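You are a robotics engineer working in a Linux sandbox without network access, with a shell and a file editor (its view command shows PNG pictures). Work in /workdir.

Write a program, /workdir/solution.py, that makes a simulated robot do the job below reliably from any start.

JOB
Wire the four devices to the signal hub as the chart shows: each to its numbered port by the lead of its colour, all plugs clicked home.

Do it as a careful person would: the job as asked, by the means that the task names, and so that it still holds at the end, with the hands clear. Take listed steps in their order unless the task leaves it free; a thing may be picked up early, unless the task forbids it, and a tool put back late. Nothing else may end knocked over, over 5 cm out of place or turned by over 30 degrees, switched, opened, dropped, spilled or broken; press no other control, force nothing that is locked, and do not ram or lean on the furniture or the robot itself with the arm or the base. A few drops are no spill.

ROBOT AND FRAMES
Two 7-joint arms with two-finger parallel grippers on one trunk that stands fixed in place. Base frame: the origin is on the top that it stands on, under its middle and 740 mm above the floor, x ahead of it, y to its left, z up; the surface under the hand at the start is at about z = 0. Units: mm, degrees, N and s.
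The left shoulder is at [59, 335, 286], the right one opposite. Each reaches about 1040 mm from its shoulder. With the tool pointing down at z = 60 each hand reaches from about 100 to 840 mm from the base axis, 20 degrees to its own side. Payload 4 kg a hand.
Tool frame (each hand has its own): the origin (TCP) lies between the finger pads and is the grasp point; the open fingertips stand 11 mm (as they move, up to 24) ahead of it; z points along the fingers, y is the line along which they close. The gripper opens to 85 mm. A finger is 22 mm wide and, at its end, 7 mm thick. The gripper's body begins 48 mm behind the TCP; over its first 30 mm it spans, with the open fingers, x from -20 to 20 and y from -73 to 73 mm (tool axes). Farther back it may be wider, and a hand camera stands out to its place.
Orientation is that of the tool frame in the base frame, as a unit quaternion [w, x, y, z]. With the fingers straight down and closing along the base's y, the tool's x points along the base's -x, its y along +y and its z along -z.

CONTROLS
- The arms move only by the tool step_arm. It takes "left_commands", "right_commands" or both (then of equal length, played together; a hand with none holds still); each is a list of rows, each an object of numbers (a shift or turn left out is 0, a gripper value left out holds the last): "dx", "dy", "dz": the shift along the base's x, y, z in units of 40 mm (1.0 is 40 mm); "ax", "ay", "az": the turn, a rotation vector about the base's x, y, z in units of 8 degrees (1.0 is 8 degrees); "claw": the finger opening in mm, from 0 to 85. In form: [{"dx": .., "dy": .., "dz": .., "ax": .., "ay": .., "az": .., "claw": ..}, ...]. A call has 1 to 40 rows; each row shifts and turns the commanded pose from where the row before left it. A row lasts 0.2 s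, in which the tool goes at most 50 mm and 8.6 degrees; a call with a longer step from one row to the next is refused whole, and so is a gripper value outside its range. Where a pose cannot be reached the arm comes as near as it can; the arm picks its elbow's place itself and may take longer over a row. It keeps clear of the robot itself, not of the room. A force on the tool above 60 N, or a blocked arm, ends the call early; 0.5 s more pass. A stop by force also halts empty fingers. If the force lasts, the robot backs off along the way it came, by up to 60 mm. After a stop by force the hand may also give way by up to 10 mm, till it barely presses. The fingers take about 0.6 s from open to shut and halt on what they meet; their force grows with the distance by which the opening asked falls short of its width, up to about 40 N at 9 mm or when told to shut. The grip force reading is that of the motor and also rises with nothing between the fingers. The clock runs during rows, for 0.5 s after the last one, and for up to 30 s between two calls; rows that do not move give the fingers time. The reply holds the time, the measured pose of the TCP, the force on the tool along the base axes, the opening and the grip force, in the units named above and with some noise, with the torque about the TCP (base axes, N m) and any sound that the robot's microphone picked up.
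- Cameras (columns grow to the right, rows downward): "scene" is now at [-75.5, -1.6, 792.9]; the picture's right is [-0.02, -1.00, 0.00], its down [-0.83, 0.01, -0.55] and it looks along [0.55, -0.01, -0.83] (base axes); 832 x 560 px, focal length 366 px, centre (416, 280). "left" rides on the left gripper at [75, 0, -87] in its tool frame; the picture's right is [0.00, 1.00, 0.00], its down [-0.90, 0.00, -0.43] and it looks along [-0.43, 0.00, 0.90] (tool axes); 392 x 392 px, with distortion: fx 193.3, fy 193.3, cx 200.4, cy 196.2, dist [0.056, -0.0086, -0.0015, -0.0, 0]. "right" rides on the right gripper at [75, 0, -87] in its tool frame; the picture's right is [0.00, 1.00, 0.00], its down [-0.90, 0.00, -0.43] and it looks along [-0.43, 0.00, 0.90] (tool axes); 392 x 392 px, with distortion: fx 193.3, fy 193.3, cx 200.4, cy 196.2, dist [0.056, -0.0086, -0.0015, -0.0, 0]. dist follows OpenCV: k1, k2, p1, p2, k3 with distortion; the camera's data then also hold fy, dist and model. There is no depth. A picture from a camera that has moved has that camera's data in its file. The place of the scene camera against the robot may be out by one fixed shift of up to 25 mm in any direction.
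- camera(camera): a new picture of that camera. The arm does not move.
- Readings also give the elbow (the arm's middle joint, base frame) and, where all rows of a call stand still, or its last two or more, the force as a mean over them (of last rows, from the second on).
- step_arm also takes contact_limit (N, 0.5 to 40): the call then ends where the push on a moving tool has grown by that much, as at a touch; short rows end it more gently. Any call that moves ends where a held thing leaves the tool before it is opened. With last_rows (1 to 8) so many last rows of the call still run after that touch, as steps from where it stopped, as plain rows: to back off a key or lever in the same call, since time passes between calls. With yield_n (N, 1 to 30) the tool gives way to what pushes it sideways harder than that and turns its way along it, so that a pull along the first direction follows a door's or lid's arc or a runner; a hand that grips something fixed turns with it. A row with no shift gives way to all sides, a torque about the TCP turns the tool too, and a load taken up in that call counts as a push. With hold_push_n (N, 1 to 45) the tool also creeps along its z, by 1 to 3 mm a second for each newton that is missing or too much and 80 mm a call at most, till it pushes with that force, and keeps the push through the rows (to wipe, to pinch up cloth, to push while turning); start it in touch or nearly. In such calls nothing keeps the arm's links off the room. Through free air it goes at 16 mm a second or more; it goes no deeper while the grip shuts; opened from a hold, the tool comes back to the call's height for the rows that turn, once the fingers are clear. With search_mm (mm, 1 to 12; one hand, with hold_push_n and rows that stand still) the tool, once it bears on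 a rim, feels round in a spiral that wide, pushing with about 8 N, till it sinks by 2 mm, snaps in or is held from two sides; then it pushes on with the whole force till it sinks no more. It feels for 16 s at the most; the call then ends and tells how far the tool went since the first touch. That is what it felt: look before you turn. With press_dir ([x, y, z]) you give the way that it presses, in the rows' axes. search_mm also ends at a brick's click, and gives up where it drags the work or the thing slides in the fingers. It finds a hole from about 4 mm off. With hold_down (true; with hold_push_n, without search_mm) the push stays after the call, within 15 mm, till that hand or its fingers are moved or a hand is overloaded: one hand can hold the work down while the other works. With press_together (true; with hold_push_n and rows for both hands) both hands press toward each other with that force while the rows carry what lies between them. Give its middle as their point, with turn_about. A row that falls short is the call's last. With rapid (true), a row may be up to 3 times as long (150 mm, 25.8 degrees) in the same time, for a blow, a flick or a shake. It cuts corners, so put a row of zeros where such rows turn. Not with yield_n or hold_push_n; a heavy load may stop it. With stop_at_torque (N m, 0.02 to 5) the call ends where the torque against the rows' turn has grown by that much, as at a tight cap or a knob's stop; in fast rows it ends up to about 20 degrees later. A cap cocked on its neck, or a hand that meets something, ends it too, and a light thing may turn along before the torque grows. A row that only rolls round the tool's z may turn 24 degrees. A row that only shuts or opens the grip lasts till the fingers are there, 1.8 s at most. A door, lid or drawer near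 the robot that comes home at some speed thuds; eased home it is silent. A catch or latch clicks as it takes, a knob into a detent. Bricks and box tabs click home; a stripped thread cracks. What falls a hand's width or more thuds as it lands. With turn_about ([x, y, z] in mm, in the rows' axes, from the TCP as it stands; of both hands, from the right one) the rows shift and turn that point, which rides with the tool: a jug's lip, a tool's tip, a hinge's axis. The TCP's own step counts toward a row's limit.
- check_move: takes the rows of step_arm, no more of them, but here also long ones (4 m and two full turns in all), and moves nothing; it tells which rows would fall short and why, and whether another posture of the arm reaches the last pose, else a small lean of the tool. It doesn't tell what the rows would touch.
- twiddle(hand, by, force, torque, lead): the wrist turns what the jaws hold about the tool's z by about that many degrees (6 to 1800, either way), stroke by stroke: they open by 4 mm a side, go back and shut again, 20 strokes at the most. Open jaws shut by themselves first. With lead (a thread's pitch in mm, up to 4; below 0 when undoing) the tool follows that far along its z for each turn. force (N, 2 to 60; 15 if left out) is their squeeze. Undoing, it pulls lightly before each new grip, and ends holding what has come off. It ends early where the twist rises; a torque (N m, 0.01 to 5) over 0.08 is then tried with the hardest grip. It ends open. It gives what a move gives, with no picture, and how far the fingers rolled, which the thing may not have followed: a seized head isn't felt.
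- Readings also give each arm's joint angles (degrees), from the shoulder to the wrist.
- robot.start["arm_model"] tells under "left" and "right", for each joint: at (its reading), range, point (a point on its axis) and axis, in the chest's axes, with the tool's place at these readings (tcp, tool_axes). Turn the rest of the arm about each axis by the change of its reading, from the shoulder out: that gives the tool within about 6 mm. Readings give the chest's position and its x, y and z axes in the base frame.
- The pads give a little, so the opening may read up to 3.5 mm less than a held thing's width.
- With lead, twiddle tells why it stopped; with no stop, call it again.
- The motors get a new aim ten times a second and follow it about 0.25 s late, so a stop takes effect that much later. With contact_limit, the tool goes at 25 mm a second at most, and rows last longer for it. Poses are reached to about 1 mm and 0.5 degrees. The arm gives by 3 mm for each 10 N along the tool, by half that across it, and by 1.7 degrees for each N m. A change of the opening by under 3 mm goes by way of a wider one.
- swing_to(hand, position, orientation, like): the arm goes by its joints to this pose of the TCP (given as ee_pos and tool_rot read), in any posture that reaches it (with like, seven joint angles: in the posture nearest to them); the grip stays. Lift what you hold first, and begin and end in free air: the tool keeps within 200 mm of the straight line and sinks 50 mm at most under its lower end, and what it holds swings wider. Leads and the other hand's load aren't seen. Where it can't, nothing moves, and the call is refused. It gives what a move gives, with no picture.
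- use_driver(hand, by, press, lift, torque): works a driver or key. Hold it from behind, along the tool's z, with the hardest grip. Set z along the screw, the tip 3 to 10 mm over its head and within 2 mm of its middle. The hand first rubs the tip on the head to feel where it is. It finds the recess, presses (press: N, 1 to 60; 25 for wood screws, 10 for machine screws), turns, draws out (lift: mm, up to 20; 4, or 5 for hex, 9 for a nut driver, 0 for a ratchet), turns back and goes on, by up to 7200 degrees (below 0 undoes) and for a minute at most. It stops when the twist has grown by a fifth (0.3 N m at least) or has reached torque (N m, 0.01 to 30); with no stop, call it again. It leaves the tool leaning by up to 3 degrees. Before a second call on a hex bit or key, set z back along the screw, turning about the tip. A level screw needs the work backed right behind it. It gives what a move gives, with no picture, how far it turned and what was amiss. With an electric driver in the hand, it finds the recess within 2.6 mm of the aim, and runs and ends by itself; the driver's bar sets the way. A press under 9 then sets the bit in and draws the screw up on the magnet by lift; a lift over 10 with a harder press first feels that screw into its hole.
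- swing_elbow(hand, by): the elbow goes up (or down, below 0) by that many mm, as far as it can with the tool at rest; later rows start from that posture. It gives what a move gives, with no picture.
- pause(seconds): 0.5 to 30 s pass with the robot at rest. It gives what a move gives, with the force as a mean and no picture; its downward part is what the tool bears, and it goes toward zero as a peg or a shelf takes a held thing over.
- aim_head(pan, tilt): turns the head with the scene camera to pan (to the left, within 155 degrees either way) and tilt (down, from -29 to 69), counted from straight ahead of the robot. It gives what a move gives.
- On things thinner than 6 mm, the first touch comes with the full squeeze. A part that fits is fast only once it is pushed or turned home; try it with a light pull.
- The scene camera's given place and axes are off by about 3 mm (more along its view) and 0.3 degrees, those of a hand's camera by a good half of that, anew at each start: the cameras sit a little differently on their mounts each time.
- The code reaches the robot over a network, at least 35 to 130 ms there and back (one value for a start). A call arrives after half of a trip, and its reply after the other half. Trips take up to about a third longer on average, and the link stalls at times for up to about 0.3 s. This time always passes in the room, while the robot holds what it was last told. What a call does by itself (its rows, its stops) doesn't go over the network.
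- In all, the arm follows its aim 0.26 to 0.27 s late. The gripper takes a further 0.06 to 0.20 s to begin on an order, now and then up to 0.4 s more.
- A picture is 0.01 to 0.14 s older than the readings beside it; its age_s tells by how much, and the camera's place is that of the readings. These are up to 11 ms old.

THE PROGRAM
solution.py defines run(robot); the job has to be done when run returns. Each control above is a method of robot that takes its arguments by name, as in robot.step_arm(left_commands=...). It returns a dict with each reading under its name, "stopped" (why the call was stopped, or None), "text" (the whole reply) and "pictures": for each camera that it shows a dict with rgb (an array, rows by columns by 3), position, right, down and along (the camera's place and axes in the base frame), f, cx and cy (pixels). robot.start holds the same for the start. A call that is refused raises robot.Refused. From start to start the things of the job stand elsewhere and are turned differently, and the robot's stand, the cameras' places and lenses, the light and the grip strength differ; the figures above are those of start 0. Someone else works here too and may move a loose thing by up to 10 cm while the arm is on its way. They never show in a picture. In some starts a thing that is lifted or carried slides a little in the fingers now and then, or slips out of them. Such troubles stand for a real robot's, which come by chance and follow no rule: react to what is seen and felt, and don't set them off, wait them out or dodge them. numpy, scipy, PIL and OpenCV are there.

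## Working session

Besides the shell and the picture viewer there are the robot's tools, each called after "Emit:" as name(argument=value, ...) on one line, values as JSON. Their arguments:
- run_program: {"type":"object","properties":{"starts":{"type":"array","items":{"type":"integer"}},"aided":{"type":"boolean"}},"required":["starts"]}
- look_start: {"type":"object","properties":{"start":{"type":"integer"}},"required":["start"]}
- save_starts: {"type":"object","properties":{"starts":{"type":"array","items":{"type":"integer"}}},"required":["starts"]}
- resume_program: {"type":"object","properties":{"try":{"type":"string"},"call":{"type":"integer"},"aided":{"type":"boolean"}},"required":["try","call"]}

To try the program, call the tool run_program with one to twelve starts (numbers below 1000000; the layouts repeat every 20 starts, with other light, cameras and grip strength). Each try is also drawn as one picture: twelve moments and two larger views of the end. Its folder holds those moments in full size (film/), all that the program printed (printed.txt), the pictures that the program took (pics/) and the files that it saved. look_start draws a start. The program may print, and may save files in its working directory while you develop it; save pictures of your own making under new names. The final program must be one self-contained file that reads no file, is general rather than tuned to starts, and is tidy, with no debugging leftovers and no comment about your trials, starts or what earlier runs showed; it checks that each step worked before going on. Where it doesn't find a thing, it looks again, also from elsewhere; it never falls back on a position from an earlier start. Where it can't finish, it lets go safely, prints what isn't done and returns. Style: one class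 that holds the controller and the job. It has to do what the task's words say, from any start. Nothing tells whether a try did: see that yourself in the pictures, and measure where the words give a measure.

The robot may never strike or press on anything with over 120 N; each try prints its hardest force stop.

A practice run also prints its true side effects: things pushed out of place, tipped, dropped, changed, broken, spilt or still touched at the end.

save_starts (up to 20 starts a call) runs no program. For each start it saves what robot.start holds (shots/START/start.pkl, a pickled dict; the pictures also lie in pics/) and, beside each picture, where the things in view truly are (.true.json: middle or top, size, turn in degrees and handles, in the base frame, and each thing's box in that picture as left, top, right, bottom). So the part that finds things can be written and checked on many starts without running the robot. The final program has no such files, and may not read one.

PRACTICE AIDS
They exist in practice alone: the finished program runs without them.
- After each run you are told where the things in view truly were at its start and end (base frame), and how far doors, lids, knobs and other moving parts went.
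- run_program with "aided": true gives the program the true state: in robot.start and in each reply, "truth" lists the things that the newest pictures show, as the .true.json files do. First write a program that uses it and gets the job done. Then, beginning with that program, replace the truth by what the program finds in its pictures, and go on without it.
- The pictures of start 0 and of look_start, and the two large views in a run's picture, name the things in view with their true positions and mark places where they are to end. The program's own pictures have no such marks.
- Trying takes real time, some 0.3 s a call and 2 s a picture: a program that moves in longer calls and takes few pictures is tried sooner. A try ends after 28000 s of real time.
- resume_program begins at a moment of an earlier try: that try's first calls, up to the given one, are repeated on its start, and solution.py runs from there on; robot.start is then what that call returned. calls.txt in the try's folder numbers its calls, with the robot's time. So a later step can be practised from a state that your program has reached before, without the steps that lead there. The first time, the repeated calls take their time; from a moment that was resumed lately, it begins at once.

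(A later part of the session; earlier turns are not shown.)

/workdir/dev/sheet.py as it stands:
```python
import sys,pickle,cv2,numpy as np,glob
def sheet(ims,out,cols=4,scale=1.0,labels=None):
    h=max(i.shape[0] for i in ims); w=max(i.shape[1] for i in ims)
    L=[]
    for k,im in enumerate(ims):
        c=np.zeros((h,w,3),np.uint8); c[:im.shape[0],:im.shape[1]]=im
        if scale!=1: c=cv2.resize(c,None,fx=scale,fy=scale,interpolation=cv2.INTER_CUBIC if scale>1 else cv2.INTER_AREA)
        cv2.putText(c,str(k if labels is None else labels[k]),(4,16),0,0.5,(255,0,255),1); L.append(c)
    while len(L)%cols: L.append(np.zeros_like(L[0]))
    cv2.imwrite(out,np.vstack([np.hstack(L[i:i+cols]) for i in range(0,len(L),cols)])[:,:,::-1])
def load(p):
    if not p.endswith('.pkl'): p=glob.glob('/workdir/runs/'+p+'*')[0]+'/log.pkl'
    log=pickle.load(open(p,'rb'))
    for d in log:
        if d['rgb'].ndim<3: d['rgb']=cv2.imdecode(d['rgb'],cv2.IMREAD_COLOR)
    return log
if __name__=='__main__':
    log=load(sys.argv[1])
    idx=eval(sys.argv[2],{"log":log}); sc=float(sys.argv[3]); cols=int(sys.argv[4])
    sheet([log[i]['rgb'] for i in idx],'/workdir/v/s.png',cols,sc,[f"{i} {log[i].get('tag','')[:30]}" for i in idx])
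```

```bash
cd /workdir; R=$(ls -d runs/* | tail -1); grep -v "look_from\|swing\|overview" $R/dbg.txt | cut -c1-220 | sed -n 1,60p
```

```text
  t1 step_ l move/rise p[429, 167, 400] q[-10, 18, -49, 74, 14, 94, 143] ez689 F[-0.7, 0.1, -0.1] g85.1  
  t10 step_ r move/rise p[422, -185, 398] q[-19, 18, -58, 77, 15, 93, 143] ez686 F[0.2, -0.3, -0.3] g85.0  
  t19 aim_h r spot_row p[371, -548, 400] q[-36, 9, -1, 80, 0, 92, 0] ez700 F[0.0, 0.2, -0.1] g85.0  
  [pic 0] spot_row
  t38 step_ r move/rise/park/go p[447, -234, 200] q[-6, 42, -29, 78, 9, 91, -23] ez602 F[0.4, 0.2, -0.1] g85.0  
[[   0.1   -0.     0.1   -0.1    0.3   -0.1    0.3   -0.4]
 [ -67.5  -22.5   22.5   67.5 -179.8 -299.8  294.8  180. ]
 [  45.    44.9   45.1   44.9   45.4   45.    45.    44.9]] [(0.0, 98), (np.float64(-179.82709058864822), 35), (np.float64(-299.7897567767828), 30), (np.float64(294.81333178912337), 29), (np.float64(180.02124471240714), 
  plug blue [150.  82.   8.] -91 0.94 [ 1.5 -0.6  0.1  0.9  0.2  0. ]
  plug blue [190.  88.   8.] -82 0.94 [ 0.7 -1.4  0.  -0.1  0.1  0. ]
  plug red [ 56. 158.   8.] -101 0.9 [ 0.3 -0.4  0.1 -1.9  0.1  0. ]
  plug red [ 96. 153.   8.] -98 0.9 [ 0.7 -0.6  0.  -1.1 -0.1  0. ]
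  plug yellow [100. -26.   8.] 118 0.88 [-2.1  0.8 -0.   2.5 -1.   0. ]
  plug yellow [137.  -7.   8.] 117 0.88 [ 0.   0.6  0.1  1.3 -1.4  0. ]
PICK red 6 (np.float64(1.844829133617607), 'left', Pose(p=array([461.1, 164.4,  29.9]), yaw=79.12437596665575, lean=20, roll=7), 32)
  t62 step_ l move/go/pick_up/wire p[473, 186, 170] q[-7, 28, -18, 102, -15, 52, -79] ez657 F[0.1, -1.1, 1.0] g46.7  
  t64 step_ l move/pick_up/wire p[473, 185, 95] q[-4, 39, -15, 100, -13, 50, -80] ez611 F[-0.3, 0.4, 0.3] g46.7  
  [pic 12] pick_up/wire
refit Plug(colour='red', p=array([457.3, 157.1,   8.2]), axis=array([-0.2, -1. ,  0. ]), match=np.float64(0.9298473907565936)) [0.3 0.  0. ] [ 0.2  0.1  0.4 -0.2  1.8  0. ]
replan (np.float64(2.080722609095771), 'left', Pose(p=array([461.2, 164.6,  29.9]), yaw=80.79174203814146, lean=20, roll=7), 32)
  t65 step_ l move/pick_up/wire p[462, 168, 41] q[-3, 44, -16, 104, -14, 40, -81] ez590 F[-0.7, -0.4, -0.1] g32.4  
  t67 step_ l move/pick_up/wire p[461, 164, 30] q[-2, 46, -16, 104, -14, 39, -81] ez581 F[0.1, -0.3, -0.4] g32.4  
  t68 step_ l grip/pick_up/wire p[461, 164, 30] q[-2, 46, -16, 104, -14, 39, -81] ez581 F[0.3, 0.3, 0.3] g16.1  
  t73 step_ l move/plug_in/wire p[462, 294, 64] q[-12, 47, -27, 94, 18, 62, -21] ez577 F[-0.9, 0.5, -0.7] g16.1  
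  [pic 13] plug_in/wire
held [ 1.2  0.1 23.4] 18.210753614332702 seen [-1.7  0.8 24.1] 9.294450577735914 0.699327709858441 [  3.2   0.5   2.2 -18.2   8.8   2. ]
  t74 step_ l move/plug_in/wire p[448, 296, 65] q[-13, 46, -27, 97, 18, 61, -21] ez583 F[0.2, -0.1, -0.4] g16.1  
  t76 step_ l move/plug_in/wire p[438, 295, 68] q[-13, 43, -26, 101, 18, 56, -22] ez597 F[0.3, -0.3, -0.1] g15.5  stopped in row 1 (left hand): the force on the tool changed by as much as was asked; the commanded pose no
tip [-1.7  0.8 -1.5]
  t78 step_ l move/plug_in/wire p[464, 295, 68] q[-13, 45, -26, 96, 18, 60, -21] ez585 F[-0.5, 0.5, -0.6] g15.5  
tug [26.3 -0.   0.6]
  t80 step_ l grip/plug_in/wire p[464, 295, 68] q[-13, 45, -26, 96, 18, 60, -21] ez585 F[-0.2, 0.3, 0.0] g30.6  
  t81 step_ l move/plug_in/wire p[481, 296, 128] q[-13, 41, -27, 90, 15, 69, -19] ez607 F[0.9, -0.3, 0.1] g30.6  
  t82 step_ l move/rise/plug_in/wire p[481, 296, 169] q[-13, 38, -28, 87, 13, 75, -18] ez618 F[0.8, 0.7, 0.3] g30.6  
  plug blue [190.  88.   8.] -82 0.95 [ 0.5 -1.1  0.1  0.3  0.2  0. ]
  plug blue [150.  83.   8.] -91 0.94 [ 1.3 -0.6  0.1  0.4  0.1  0. ]
  plug red [111. 165.   8.] -131 0.92 [ 1.3 -0.5  0.   1.5  0.2  0. ]
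  plug red [ 51. 291.   8.] -172 0.91 [ 1.   1.5  0.1 -1.7  0.5  0. ]
  plug yellow [100. -27.   8.] 118 0.89 [-2.3  0.8 -0.2  2.4 -1.1  0. ]
  plug yellow [137.  -7.   8.] 118 0.88 [-0.   0.5  0.2  1.6 -1.5  0. ]
PICK red 6 (0.0, 'left', Pose(p=array([458.6, 291.5,  27.3]), yaw=8.309703989672409, lean=20, roll=0), 32)
  t87 step_ l move/go/pick_up/wire p[482, 293, 169] q[-13, 40, -26, 82, 10, 80, -23] ez609 F[1.1, -0.4, -0.1] g46.6  
  t88 step_ l move/pick_up/wire p[483, 294, 95] q[-13, 47, -26, 86, 13, 70, -24] ez578 F[0.5, 0.3, -0.7] g46.6  
  [pic 15] pick_up/wire
refit Plug(colour='red', p=array([452.1, 291.4,   8.2]), axis=array([-1. , -0.2,  0. ]), match=np.float64(0.9232846506313638)) [0.4 0.9 0.1] [ 0.4  0.7  0.4 -1.2  1.9  0. ]
replan (0.0, 'left', Pose(p=array([459. , 292.5,  27.3]), yaw=8.764054634204102, lean=20, roll=0), 32)
  t90 step_ l move/pick_up/wire p[462, 293, 38] q[-12, 50, -24, 93, 14, 61, -25] ez559 F[0.7, 0.5, 1.1] g32.4  
  t91 step_ l move/pick_up/wire p[459, 292, 28] q[-12, 51, -23, 94, 15, 59, -26] ez557 F[-0.4, -0.4, -0.5] g32.4  
  t93 step_ l grip/pick_up/wire p[459, 292, 28] q[-12, 51, -23, 94, 15, 59, -26] ez557 F[0.5, 0.9, 1.2] g15.9  
  t96 step_ l move/plug_in/wire p[459, 296, 65] q[-12, 47, -27, 94, 18, 63, -21] ez578 F[-0.6, 0.2, -0.1] g15.9  
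  [pic 16] plug_in/wire
held [ 0.5 -0.4 20.4] 18.303639773937505 seen [-2.3  0.4 20.8] 10.00759033747113 0.6080262991327839 [  3.5   1.    1.8 -43.6   8.5   2. ]
  t97 step_ l move/plug_in/wire p[447, 295, 64] q[-13, 46, -27, 97, 18, 61, -21] ez582 F[0.5, 0.4, -0.3] g15.9  
  t99 step_ l move/plug_in/wire p[427, 295, 65] q[-13, 43, -26, 102, 18, 56, -22] ez597 F[1.6, -0.5, -1.3] g15.9 snap stopped in row 1 (left hand): the force on the tool changed by as much as was asked; the commanded pos
tip [-13.1   0.5  -0.5]
  t100 step_ l move/plug_in/wire p[427, 295, 65] q[-13, 43, -26, 102, 18, 57, -22] ez596 F[-0.5, 0.8, -3.0] g15.9  stopped in row 1 (left hand): the force on the tool changed by as much as was asked; the commanded pose n
tug [ 0.2 -0.  -0.2]
  t102 step_ l grip/plug_in/wire p[427, 295, 65] q[-13, 43, -26, 103, 18, 56, -22] ez597 F[0.1, 0.3, -0.1] g30.2  
  t103 step_ l move/plug_in/wire p[444, 296, 122] q[-14, 38, -28, 97, 15, 66, -20] ez618 F[-0.1, 0.8, 0.9] g30.2  
  t104 step_ l move/rise/plug_in/wire p[445, 296, 170] q[-14, 34, -29, 93, 13, 73, -18] ez637 F[1.6, -1.3, -0.3] g30.2  
```

```bash
cd /workdir; R=$(ls -d runs/* | tail -1); grep -m1 "stopped in" $R/dbg.txt | cut -c100-; grep "PICK\|^held\|^tip\|^tug\|snap\|no pick\|pic.*overview\|replan None" $R/dbg.txt | sed 's/np.float64//g; s/stopped in.*//; s/\(\.[0-9]\)[0-9]*/\1/g' | cut -c1-130 | grep -v "^  t"; python3 dev/sheet.py 006 "[i for i in range(len(log)) if 'overview' in log[i]['tag']]" 1 4
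```

```text
, -0.1] g15.5  stopped in row 1 (left hand): the force on the tool changed by as much as was asked; the commanded pose now lies on the row's line, as far along as the tool got
  [pic 11] look_from/overview/wire
PICK red 6 ((1.8), 'left', Pose(p=array([461.1, 164.4,  29.9]), yaw=79.1, lean=20, roll=7), 32)
held [ 1.2  0.1 23.4] 18.2 seen [-1.7  0.8 24.1] 9.2 0.6 [  3.2   0.5   2.2 -18.2   8.8   2. ]
tip [-1.7  0.8 -1.5]
tug [26.3 -0.   0.6]
  [pic 14] look_from/overview/wire
PICK red 6 (0.0, 'left', Pose(p=array([458.6, 291.5,  27.3]), yaw=8.3, lean=20, roll=0), 32)
held [ 0.5 -0.4 20.4] 18.3 seen [-2.3  0.4 20.8] 10.0 0.6 [  3.5   1.    1.8 -43.6   8.5   2. ]
tip [-13.1   0.5  -0.5]
tug [ 0.2 -0.  -0.2]
  [pic 17] look_from/overview/wire
PICK red 3 (0.0, 'left', Pose(p=array([516.9, 169.8,  27.3]), yaw=48.4, lean=20, roll=0), 32)
held [ 0.8 -1.6 20.3] 17.1 seen [-2.   0.9 21.3] 8.8 0.6 [ 3.3  0.6  2.2 11.1  7.7  3. ]
tip [-11.9   0.6   0.7]
tug [ 0.5 -0.1  0. ]
  [pic 20] look_from/overview/wire
PICK green 2 ((2.6), 'right', Pose(p=array([ 481.9, -180.4,   29.6]), yaw=-122.0, lean=14, roll=-7), 32)
held [ 6.6 -1.8 19.5] 12.6 seen [ 5.1  0.2 19.7] 5.0 0.7 [ 2.5  0.5  1.2 11.7  7.6  1. ]
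tip [-13.8   0.6   0.4]
tug [ 0.6 -0.  -0.1]
  [pic 23] look_from/overview/wire
PICK green 5 (0.0, 'right', Pose(p=array([ 452.5, -106.8,   27.3]), yaw=17.5, lean=20, roll=0), 32)
held [ 1.3  1.2 19. ] 18.1 seen [-1.7  0.4 20. ] 10.9 0.5 [ 3.6  0.7  1.8 14.3  7.   2. ]
tip [-13.    0.4   0.3]
tug [ 0.8  0.3 -0.2]
  [pic 26] look_from/overview/wire
PICK blue 1 (0.5, 'left', Pose(p=array([590.9,  94.9,  27.3]), yaw=98.3, lean=20, roll=0), 32)
held [ 3.   0.3 20.7] 17.9 seen [ 0.3  0.8 21.2] 8.8 0.6 [ 3.   0.2  1.9 75.5  9.1  2. ]
tip [-13.1   0.4   0.5]
tug [ 0.1 -0.  -0.2]
  [pic 29] look_from/overview/wire
PICK blue 7 (1.3, 'left', Pose(p=array([509. ,  64.1,  27.3]), yaw=-33.5, lean=20, roll=0), 32)
held [-0.1 -0.8 22.4] 18.2 seen [-3.3  0.4 23.5] 8.8 0.5 [  3.5   0.4   1.7 -10.2   9.6   1. ]
tip [-11.6   0.    1.9]
tug [ 0.3  0.1 -0.4]
  [pic 32] look_from/overview/wire
PICK yellow 0 (0.0, 'right', Pose(p=array([540.9, -13.6,  27.3]), yaw=-64.8, lean=20, roll=0), 32)
held [ 3.2 -0.6 21. ] 17.6 seen [-0.1  0.7 21.8] 9.0 0.6 [  3.9   0.8   1.5 -48.    8.6   3. ]
tip [-2.4 -0.5 -0.4]
tug [25.5 -0.2 -0.2]
  [pic 35] look_from/overview/wire
PICK yellow 0 (2.2, 'right', Pose(p=array([480.4, -18.7,  27.3]), yaw=-48.8, lean=20, roll=0), 32)
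held [ 0.8 -1.1 21.9] 17.4 seen [ 0.2  2.4 22.1] 17.3 0.0 [-21.  -45.4 131.2 -19.4   2.5   0. ]
tip [-22.9  -0.9  -2.7]
tug [23.4  0.5  0.2]
  [pic 38] look_from/overview/wire
PICK yellow 0 ((1.7), 'right', Pose(p=array([444.1, -29.5,  29.5]), yaw=-30.5, lean=20, roll=-7), 25)
held [-4.9  9.2 39.3] 24.4 seen [-10.    0.8  41.4] 17.7 0.3 [-3.9 -0.5 35.1 17.2  6.8  4. ]
tip [-25.4  -1.4  -1. ]
tug [21.5 -0.4 -1.7]
  [pic 41] look_from/overview/wire
PICK yellow 0 ((6.6), 'right', Pose(p=array([440.1, -26.7,  29.5]), yaw=-35.5, lean=20, roll=-7), 25)
held [ 6.8 -1.6 21. ] 26.3 seen [ 3.  -3.9 23.4] 19.5 0.2 [ 6.1 -3.8  0.8  1.7  6.8  1. ]
tip [-14.3   0.7  -0.4]
tug [ 1.  -0.2 -0.1]
  [pic 44] look_from/overview
```

View /workdir/v/s.png

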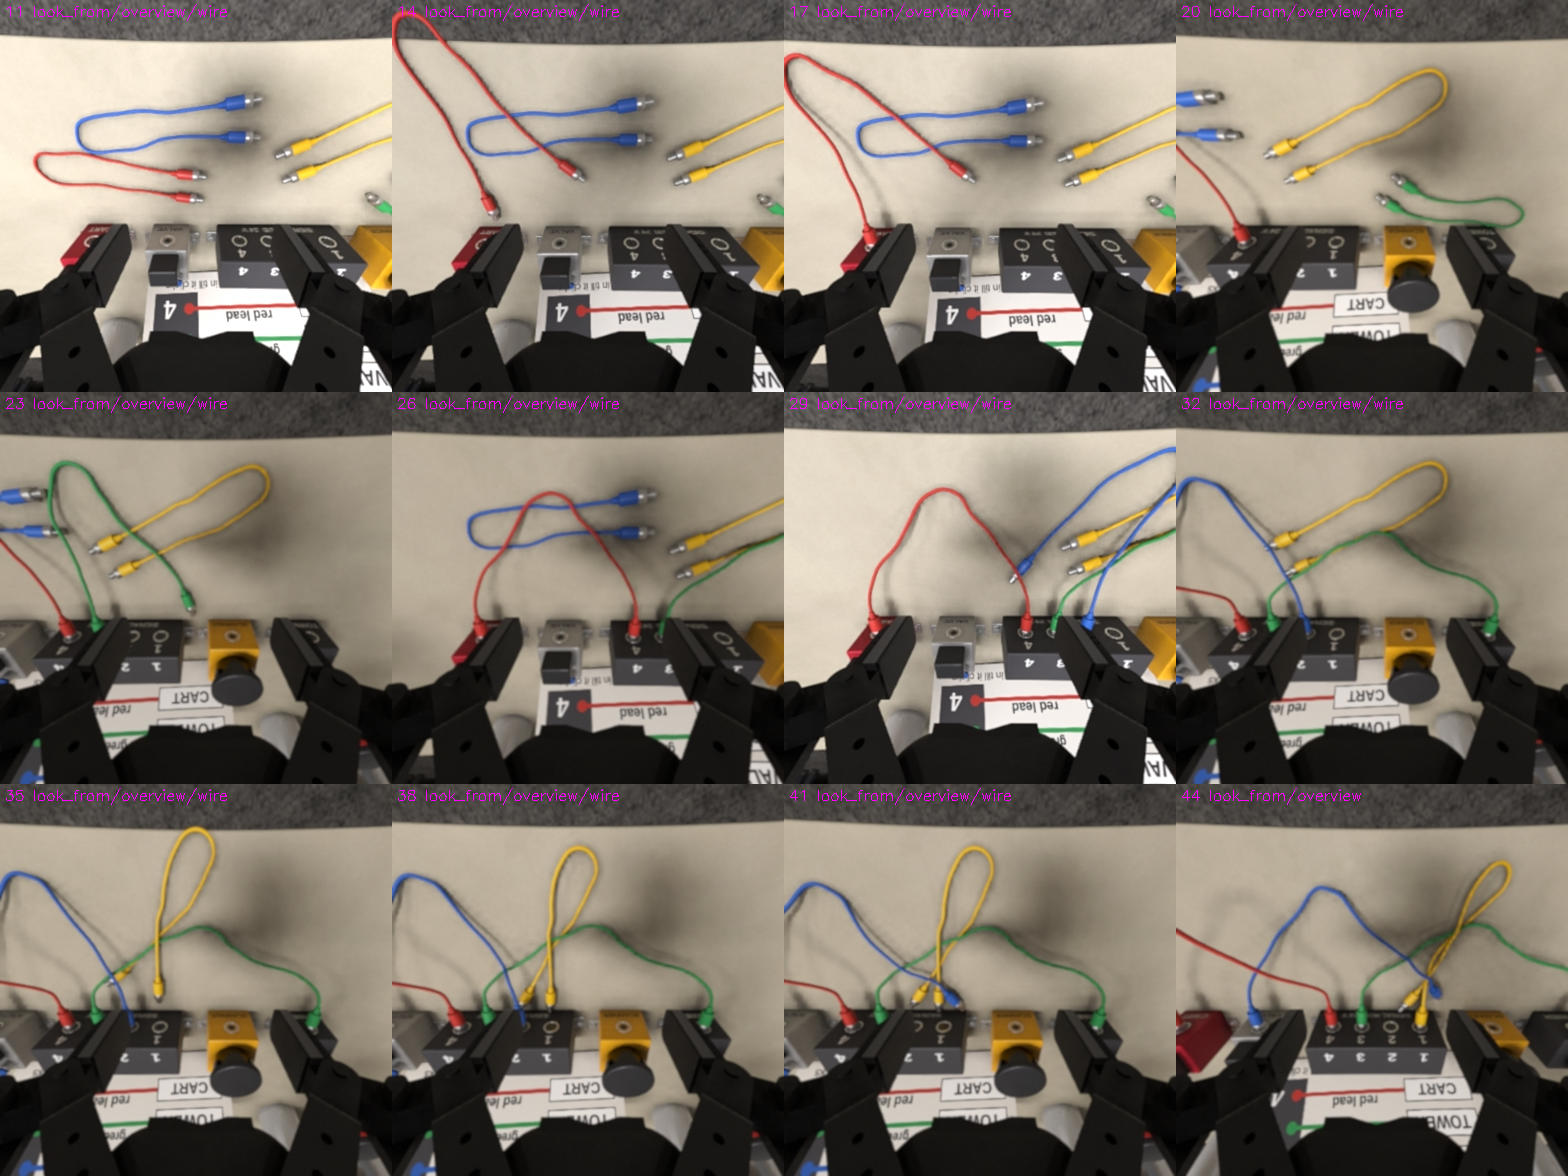

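```bash
cd /workdir; R=$(ls -d runs/* | tail -1); grep -A14 "pic 39\]" $R/dbg.txt | grep "^  t" | sed 's/stopped in.*/STOP/; s/q\[[^]]*\]//' | cut -c1-130; cat > /tmp/a.py <<'EOF'
import sys; sys.path.insert(0,'/workdir/dev')
from sheet import *
log=load('006')
idx=[i for i in range(len(log)) if 'plug_in' in log[i]['tag']]
sheet([log[i]['rgb'][175:295,160:240] for i in idx],'/workdir/v/s.png',6,3.2,idx)
for i in idx:
    r=log[i]['read']; h=log[i]['hand']; p=np.array(r[h+'_ee_pos'])
    T=[t for t in log[i]['truth'] if 'plug' in t['name']]
    t=min(T,key=lambda t:np.linalg.norm(p-t['centre'])); print(i,p,t['name'],t['centre'],t['tilt'],t.get('foot_top_z'),r[h+'_finger_gap'])
EOF
python3 /tmp/a.py
```

```text
  t306 step_ r move/pick_up/wire p[455, -35, 43]  ez534 F[5.0, -0.9, 8.7] g25.6  
  t308 step_ r move/pick_up/wire p[457, -30, 40]  ez531 F[4.1, 0.1, 5.1] g26.8  STOP
  t309 step_ r grip/pick_up/wire p[458, -31, 41]  ez534 F[6.4, 0.6, 6.6] g11.5  
  t313 step_ r move/plug_in/wire p[469, -58, 77]  ez522 F[0.9, 0.0, -0.6] g2.2 pop 
  t314 step_ r move/plug_in/wire p[456, -67, 75]  ez533 F[0.6, -0.8, 1.2] g2.2  
  t317 step_ r move/plug_in/wire p[430, -70, 78]  ez555 F[5.4, -0.2, 1.3] g2.2  STOP
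  t319 step_ r move/plug_in/wire p[451, -70, 77]  ez540 F[0.8, 0.5, 0.4] g2.2  
  t320 step_ r grip/plug_in/wire p[451, -70, 77]  ez540 F[-1.3, 0.2, 0.6] g30.0  
13 [461.7 294.5  63.5] red plug [448.0, 294.0, 40.0] 88 [31.0, 50.0] 16.1
16 [459.  295.5  64.6] red plug [446.0, 296.0, 45.0] 88 [36.0, 54.0] 15.9
19 [456.3  65.4  65. ] red plug [444.0, 65.0, 44.0] 87 [33.0, 55.0] 15.7
22 [448.4  21.8  65.6] green plug [444.0, 22.0, 45.0] 89 [35.0, 54.0] 15.6
25 [ 457.9 -298.2   64.4] green plug [446.0, -298.0, 45.0] 88 [35.0, 55.0] 15.6
28 [457.  -24.4  67. ] blue plug [446.0, -25.0, 46.0] 88 [37.0, 55.0] 16.0
31 [458.7 176.9  67.7] blue plug [444.0, 177.0, 46.0] 89 [37.0, 56.0] 16.0
34 [456.4 -71.1  63.1] yellow plug [446.0, -71.0, 42.0] 87 [32.0, 52.0] 16.1
37 [492.2 -23.8 159.7] blue plug [416.0, -23.0, 45.0] 90 [37.0, 53.0] 0.0
40 [468.9 -58.2  76.7] blue plug [426.0, -59.0, 75.0] 114 [56.0, 94.0] 2.2
43 [453.1 -69.   67.2] yellow plug [444.0, -69.0, 45.0] 89 [35.0, 56.0] 15.6
```

View /workdir/v/s.png

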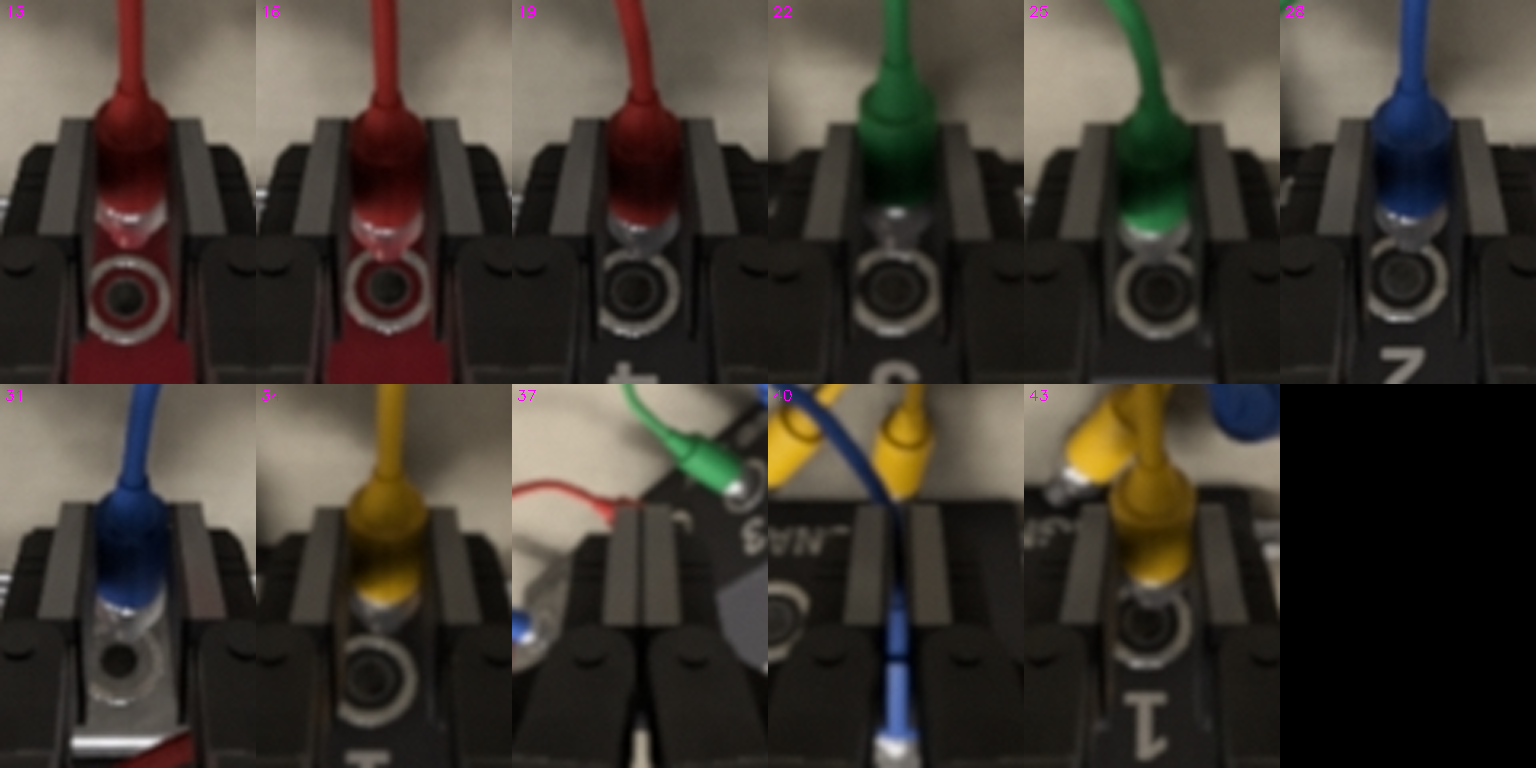

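```bash
cd /workdir && ls -la . dev runs && cat dev/build.sh && cat dev/p0_head.py dev/p1_motion.py
```

```text
.:
total 84
drwxr-xr-x  9 agent agent  4096 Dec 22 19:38 .
drwxr-xr-x 22 root  root   4096 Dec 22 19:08 ..
drwxr-xr-x  2 agent agent  4096 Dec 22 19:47 __pycache__
drwxr-xr-x  2 agent agent  4096 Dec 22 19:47 dev
drwxr-xr-x  2 agent agent  4096 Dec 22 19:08 pics
drwxr-xr-x  8 agent agent  4096 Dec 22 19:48 runs
drwxr-xr-x 22 agent agent  4096 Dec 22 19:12 shots
-rw-r--r--  1 agent agent 45700 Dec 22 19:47 solution.py
drwxr-xr-x  3 agent agent  4096 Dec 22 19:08 start0
drwxr-xr-x  2 agent agent  4096 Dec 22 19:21 v

dev:
total 136
drwxr-xr-x 2 agent agent  4096 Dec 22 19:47 .
drwxr-xr-x 9 agent agent  4096 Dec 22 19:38 ..
-rw-r--r-- 1 agent agent  2236 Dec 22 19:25 base.py
-rwxr-xr-x 1 agent agent   147 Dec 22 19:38 build.sh
-rw-r--r-- 1 agent agent 42664 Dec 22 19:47 core.py
-rw-r--r-- 1 agent agent  1221 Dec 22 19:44 evalplug.py
-rw-r--r-- 1 agent agent  1369 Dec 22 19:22 geo.py
-rw-r--r-- 1 agent agent  2293 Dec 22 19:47 harness.py
-rw-r--r-- 1 agent agent  6488 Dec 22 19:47 p0_head.py
-rw-r--r-- 1 agent agent  6145 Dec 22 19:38 p1_motion.py
-rw-r--r-- 1 agent agent 11135 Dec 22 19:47 p2_survey.py
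-rw-r--r-- 1 agent agent  7525 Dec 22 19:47 p4_plugs.py
-rw-r--r-- 1 agent agent  6280 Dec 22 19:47 p5_plan.py
-rw-r--r-- 1 agent agent  5091 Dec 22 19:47 p6_job.py
-rw-r--r-- 1 agent agent  1130 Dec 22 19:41 sheet.py
-rw-r--r-- 1 agent agent   862 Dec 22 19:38 t1.py
-rw-r--r-- 1 agent agent   743 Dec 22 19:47 t2.py

runs:
total 32
drwxr-xr-x 8 agent agent 4096 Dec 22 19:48 .
drwxr-xr-x 9 agent agent 4096 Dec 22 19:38 ..
drwxr-xr-x 4 agent agent 4096 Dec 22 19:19 002_start16
drwxr-xr-x 4 agent agent 4096 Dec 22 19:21 003_start16
drwxr-xr-x 4 agent agent 4096 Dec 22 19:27 004_start16
drwxr-xr-x 4 agent agent 4096 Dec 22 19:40 005_start0
drwxr-xr-x 4 agent agent 4096 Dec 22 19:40 005_start4
drwxr-xr-x 4 agent agent 4096 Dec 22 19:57 006_start16
#!/bin/bash
cd /workdir; cat dev/p[0-9]_*.py > dev/core.py; cat dev/core.py dev/harness.py dev/$1 > solution.py; python3 -m py_compile solution.py
"""Wire four devices to a signal hub as the chart behind them shows.

Lengths are mm, angles degrees, forces N. Besides the base frame there is a bench frame: its
origin lies on the table under the middle of the hub's ports, n points out of the sockets,
u runs along the row (to the right for one who faces the sockets) and z points up.
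"""
import itertools
from collections import namedtuple

import cv2
import numpy as np
from scipy import ndimage
from scipy.optimize import least_squares, linear_sum_assignment
from scipy.spatial.transform import Rotation

HANDS = ("left", "right")
UP = np.array([0.0, 0.0, 1.0])

# The robot.
SHOULDERS = {"left": np.array([60.0, 330.0, 286.0]), "right": np.array([60.0, -330.0, 286.0])}
UPPER_ARM, FOREARM, WRIST_TO_TCP = 421.0, 314.5, 310.0
CAMERA_IN_TOOL = np.array([75.0, 0.0, -87.0])
CAMERA_TILT = 25.4
FINGERTIP = 23.7            # ahead of the TCP, with the fingers nearly shut
TRAVEL_Z = 400.0            # the tool clears the chart and the light tower here

# The parts.
SOCKET_Z, PORT_PITCH = 45.0, 45.0
HUES = {"red": 0.0, "yellow": 49.0, "green": 146.0, "blue": 223.0}
# A plug's pieces as (place along its axis, radius) at both ends; 0 is the coloured body's middle.
BODY = ((-12.0, 7.5), (12.0, 7.5))
BOOT = ((-20.5, 2.9), (-12.0, 4.8))
STUB = ((-26.0, 2.2), (-20.5, 2.2))
COLLAR = ((12.0, 8.0), (22.0, 8.0))
NOSE = ((22.0, 4.5), (34.0, 4.5))
PLUG_RADIUS, SEATED_N, TIP = 8.0, 22.0, 34.0

# A tool pose in the base frame. yaw is where the camera's side of the hand points, lean tips
# the hand toward that side, and roll tips it about the level line through the fingers.
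Pose = namedtuple("Pose", "p yaw lean roll", defaults=(0.0,))
# A plug: the middle of its body, the way its nose points, and how well a picture bears that out.
Plug = namedtuple("Plug", "colour p axis match", defaults=(0.0,))
# A way to pick a plug up and the socket that it is then to go to.
Pick = namedtuple("Pick", "cost hand pose opening plug socket")


class Unfinished(Exception):
    """The job cannot go on."""


def wrap(angle):
    return (angle + 180.0) % 360.0 - 180.0


def unit(v):
    return v / np.linalg.norm(v, axis=-1, keepdims=True)


def heading(yaw):
    return np.array([np.cos(np.radians(yaw)), np.sin(np.radians(yaw)), 0.0])


def bearing(v):
    return float(np.degrees(np.arctan2(v[1], v[0])))


def tool_axes(pose):
    """The tool's x, y and z as the columns of a matrix."""
    turn = Rotation.from_euler("ZXY", [pose.yaw, pose.roll, pose.lean], degrees=True)
    return turn.as_matrix() * [1.0, -1.0, -1.0]


def project(pic, points):
    """Pixels of points of the base frame; NaN for those out of the lens's field."""
    offset = np.asarray(points, float) - pic["position"]
    depth = offset @ pic["along"]
    depth = np.where(depth > 1.0, depth, np.nan)
    x, y = offset @ pic["right"] / depth, offset @ pic["down"] / depth
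    k1, k2, p1, p2, k3 = pic.get("dist", np.zeros(5))
    r = x * x + y * y
    gain = np.where(r < 3.0, 1 + r * (k1 + r * (k2 + r * k3)), np.nan)
    x, y = (x * gain + 2 * p1 * x * y + p2 * (r + 2 * x * x),
            y * gain + p1 * (r + 2 * y * y) + 2 * p2 * x * y)
    return np.stack([x * pic["f"] + pic["cx"], y * pic.get("fy", pic["f"]) + pic["cy"]], -1)


def sight_lines(pic, pixels):
    """Unit vectors from the camera through the pixels."""
    pixels = np.asarray(pixels, float)
    lens = np.array([[pic["f"], 0, pic["cx"]], [0, pic.get("fy", pic["f"]), pic["cy"]], [0, 0, 1]])
    flat = cv2.undistortPoints(pixels.reshape(-1, 1, 2), lens, pic.get("dist", np.zeros(5)))
    flat = flat.reshape(pixels.shape)
    return unit(flat[..., :1] * pic["right"] + flat[..., 1:] * pic["down"] + pic["along"])


def at_height(pic, pixels, z):
    """Where the sight lines through the pixels reach the height z."""
    lines = sight_lines(pic, pixels)
    return pic["position"] + lines * (z - pic["position"][2]) / lines[..., 2:]


def plane_grid(origin, right, down, width, height, step):
    """Points of a plane, laid out like a picture that is centred on origin."""
    a, b = np.meshgrid(np.arange(-width / 2, width / 2, step), np.arange(-height / 2, height / 2, step))
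    return origin + a[..., None] * right + b[..., None] * down


def sample(pic, image, grid):
    """What image, which has the pixels of pic, shows at a grid of points; 0 outside it."""
    pixels = np.nan_to_num(project(pic, grid), nan=-9.0).astype(np.float32)
    return cv2.remap(image, pixels[..., 0], pixels[..., 1], cv2.INTER_LINEAR)


def disc(radius):
    size = 2 * int(round(radius)) + 1
    return cv2.getStructuringElement(cv2.MORPH_ELLIPSE, (size, size))


def pointing(yaw, pitch):
    return heading(yaw) * np.cos(np.radians(pitch)) + UP * np.sin(np.radians(pitch))


def pitch_of(axis):
    return float(np.degrees(np.arcsin(axis[2])))


def outline_distance(pic, plug, piece, pixels):
    """How many pixels each of pixels lies outside the outline of a piece of a plug."""
    side = unit(np.cross(UP, plug.axis))
    angles = np.radians(np.arange(0, 360, 15))[:, None]
    circle = np.cos(angles) * side + np.sin(angles) * np.cross(plug.axis, side)
    rim = project(pic, np.vstack([plug.p + place * plug.axis + radius * circle for place, radius in piece]))
    if np.isnan(rim).any():
        return np.full(len(pixels), 99.0)
    hull = rim[cv2.convexHull(rim.astype(np.float32), returnPoints=False)[:, 0]]
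    edges = unit(np.roll(hull, -1, 0) - hull)
    outward = np.column_stack([edges[:, 1], -edges[:, 0]])
    return (pixels @ outward.T - (hull * outward).sum(1)).max(1)


class HubWiring:
    """Drives the robot and does the job."""

    def __init__(self, robot):
        self.robot = robot
        self.state = robot.start
        self.aim = {}                                       # hand: the pose last asked for
        self.mount = {hand: np.zeros(6) for hand in HANDS}  # how each hand camera really sits
        self.hand = None                                    # the hand that is out over the bench
        self.origin, self.yaw = None, None                  # the bench frame
        self.sockets = []                                   # the hub's four, then the devices'
        self.widths = []                                    # (u, half width) of the hub, then the devices
        self.wiring = {}                                    # colour: the numbers of its two sockets
        self.seated = {}                                    # number of a socket: the colour in it

    # ------------------------------------------------------------------ frames and reach

    def bench(self, n, u, z):
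        return self.origin + n * heading(self.yaw) + u * heading(self.yaw + 90) + z * UP

    def local(self, points):
        """n, u and z of points of the base frame."""
        return (points - self.origin) @ np.column_stack([heading(self.yaw), heading(self.yaw + 90), UP])

    @staticmethod
    def posture(hand, pose):
        """For the elbow-up posture: the degrees left to the nearest limit, and the last joint's turn."""
        axes = tool_axes(pose)
        wrist = pose.p - WRIST_TO_TCP * axes[:, 2] - SHOULDERS[hand]
        reach, azimuth = np.linalg.norm(wrist), bearing(wrist)
        cosine = (reach ** 2 - UPPER_ARM ** 2 - FOREARM ** 2) / (2 * UPPER_ARM * FOREARM)
        if abs(cosine) >= 1:
            return -20.0 * abs(cosine), wrap(pose.yaw - azimuth)
        elbow = np.degrees(np.arccos(cosine))
        shoulder = np.degrees(np.arccos(wrist[2] / reach)
                              - np.arcsin(FOREARM * np.sin(np.radians(elbow)) / reach))
        forearm = Rotation.from_euler("ZY", [azimuth, shoulder + elbow], degrees=True).as_matrix()
        joints = forearm.T @ axes * [-1.0, -1.0, 1.0]
        bend = np.degrees(np.arccos(np.clip(joints[2, 2], -1, 1)))
        twist = bearing(joints[:, 2])
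        turn = -np.degrees(np.arctan2(joints[2, 1], -joints[2, 0]))
        room = min(elbow - 14, 143 - elbow, 76 - shoulder, 115 - bend, bend - 8,
                   (100 - abs(twist)) / 2, (170 - abs(turn)) / 2, (np.hypot(*wrist[:2]) - 170) / 5)
        return room, turn

    def route(self, hand, poses):
        """Small steps through the poses, turning the way that keeps the wrist within its range."""
        steps = []
        for a, b in zip(poses, poses[1:]):
            wanted = self.posture(hand, b)[1] - self.posture(hand, a)[1]
            turn = wanted + wrap(b.yaw - a.yaw - wanted)
            angle = np.hypot(turn, b.lean - a.lean) + abs(b.roll - a.roll)
            count = int(np.ceil(max(np.linalg.norm(b.p - a.p) / 40.0, angle / 7.5, 1.0)))
            steps += [Pose(a.p + t * (b.p - a.p), a.yaw + t * turn, a.lean + t * (b.lean - a.lean),
                           a.roll + t * (b.roll - a.roll)) for t in np.arange(1, count + 1) / count]
        return steps

    def room(self, hand, poses):
        """The degrees left to the nearest joint limit along a way through the poses."""
        return min(self.posture(hand, step)[0] for step in [poses[0]] + self.route(hand, poses))

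    def choose_hand(self, poses):
        """The hand with the most room for the poses, and that room. The one in use is preferred."""
        rooms = {hand: self.room(hand, poses) for hand in HANDS}
        if self.hand and rooms[self.hand] > 12:
            return self.hand, rooms[self.hand]
        hand = max(HANDS, key=rooms.get)
        return hand, rooms[hand]

    # ------------------------------------------------------------------ moving

    def measured(self, hand=None):
        hand = hand or self.hand
        w, x, y, z = self.state[hand + "_tool_rot"]
        axes = Rotation.from_quat([x, y, z, w]).as_matrix() * [1.0, -1.0, -1.0]
        yaw, roll, lean = Rotation.from_matrix(axes).as_euler("ZXY", degrees=True)
        return Pose(np.array(self.state[hand + "_ee_pos"]), yaw, lean, roll)

    def send(self, rows, **options):
        self.state = self.robot.step_arm(**{self.hand + "_commands": rows}, **options)

    def move(self, *poses, claw=None, still=2, **options):
        """Take the hand in use through the poses. True if it got to the last one."""
        last = self.aim[self.hand]
        rows = []
        for step in self.route(self.hand, [last, *poses]):
            shift = (step.p - last.p) / 40.0
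            turn = Rotation.from_matrix(tool_axes(step) @ tool_axes(last).T).as_rotvec(degrees=True) / 8.0
            rows.append(dict(zip(("dx", "dy", "dz", "ax", "ay", "az"), map(float, (*shift, *turn)))))
            last = step
        if claw is not None:
            rows[0]["claw"] = claw
        rows += [{}] * still
        for first in range(0, len(rows), 40):
            self.send(rows[first:first + 40], **options)
            if self.state["stopped"]:
                break
        now = self.measured()
        askew = Rotation.from_matrix(tool_axes(now) @ tool_axes(last).T).magnitude()
        arrived = not self.state["stopped"] and np.linalg.norm(now.p - last.p) < 6 and askew < 0.05
        self.aim[self.hand] = last if arrived else now
        return arrived

    def grip(self, opening):
        self.send([{"claw": opening}, {}])

    def park_pose(self, hand):
        side = np.sign(SHOULDERS[hand][1])
        return Pose(SHOULDERS[hand] * [1, 1, 0] + 380 * heading(35 * side) + TRAVEL_Z * UP, 35 * side, 0.0)

    def swing_to_park(self, hand):
        """Bring an arm, from high up, to its parking place in the elbow-up posture."""
        pose = self.park_pose(hand)
        x, y, z, w = Rotation.from_matrix(tool_axes(pose)).as_quat()
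        self.state = self.robot.swing_to(hand=hand, position=pose.p.tolist(), orientation=[w, x, y, z],
                                         like=[-35, 10, 0, 90, 0, 80, 0])
        self.aim[hand] = self.measured(hand)

    def rise(self, z):
        """Go straight up to z, if the hand is lower."""
        now = self.aim[self.hand]
        if now.p[2] < z:
            self.move(now._replace(p=now.p + (z - now.p[2]) * UP), still=0)

    def park(self):
        if self.hand:
            now = self.aim[self.hand]
            self.rise(min(now.p[2] + 100, 200))
            self.move(Pose(now.p * [1, 1, 0] + TRAVEL_Z * UP, now.yaw, 0.0), still=0)
            self.swing_to_park(self.hand)
            self.hand = None

    def go(self, hand, pose, claw=None):
        """Bring an empty hand to a pose above the bench; the other hand makes way."""
        way = []
        if hand != self.hand:
            self.park()
            self.hand = hand
            way = [Pose(pose.p * [1, 1, 0] + TRAVEL_Z * UP, pose.yaw, 0.0)]
        return self.move(*way, pose, claw=claw)
```

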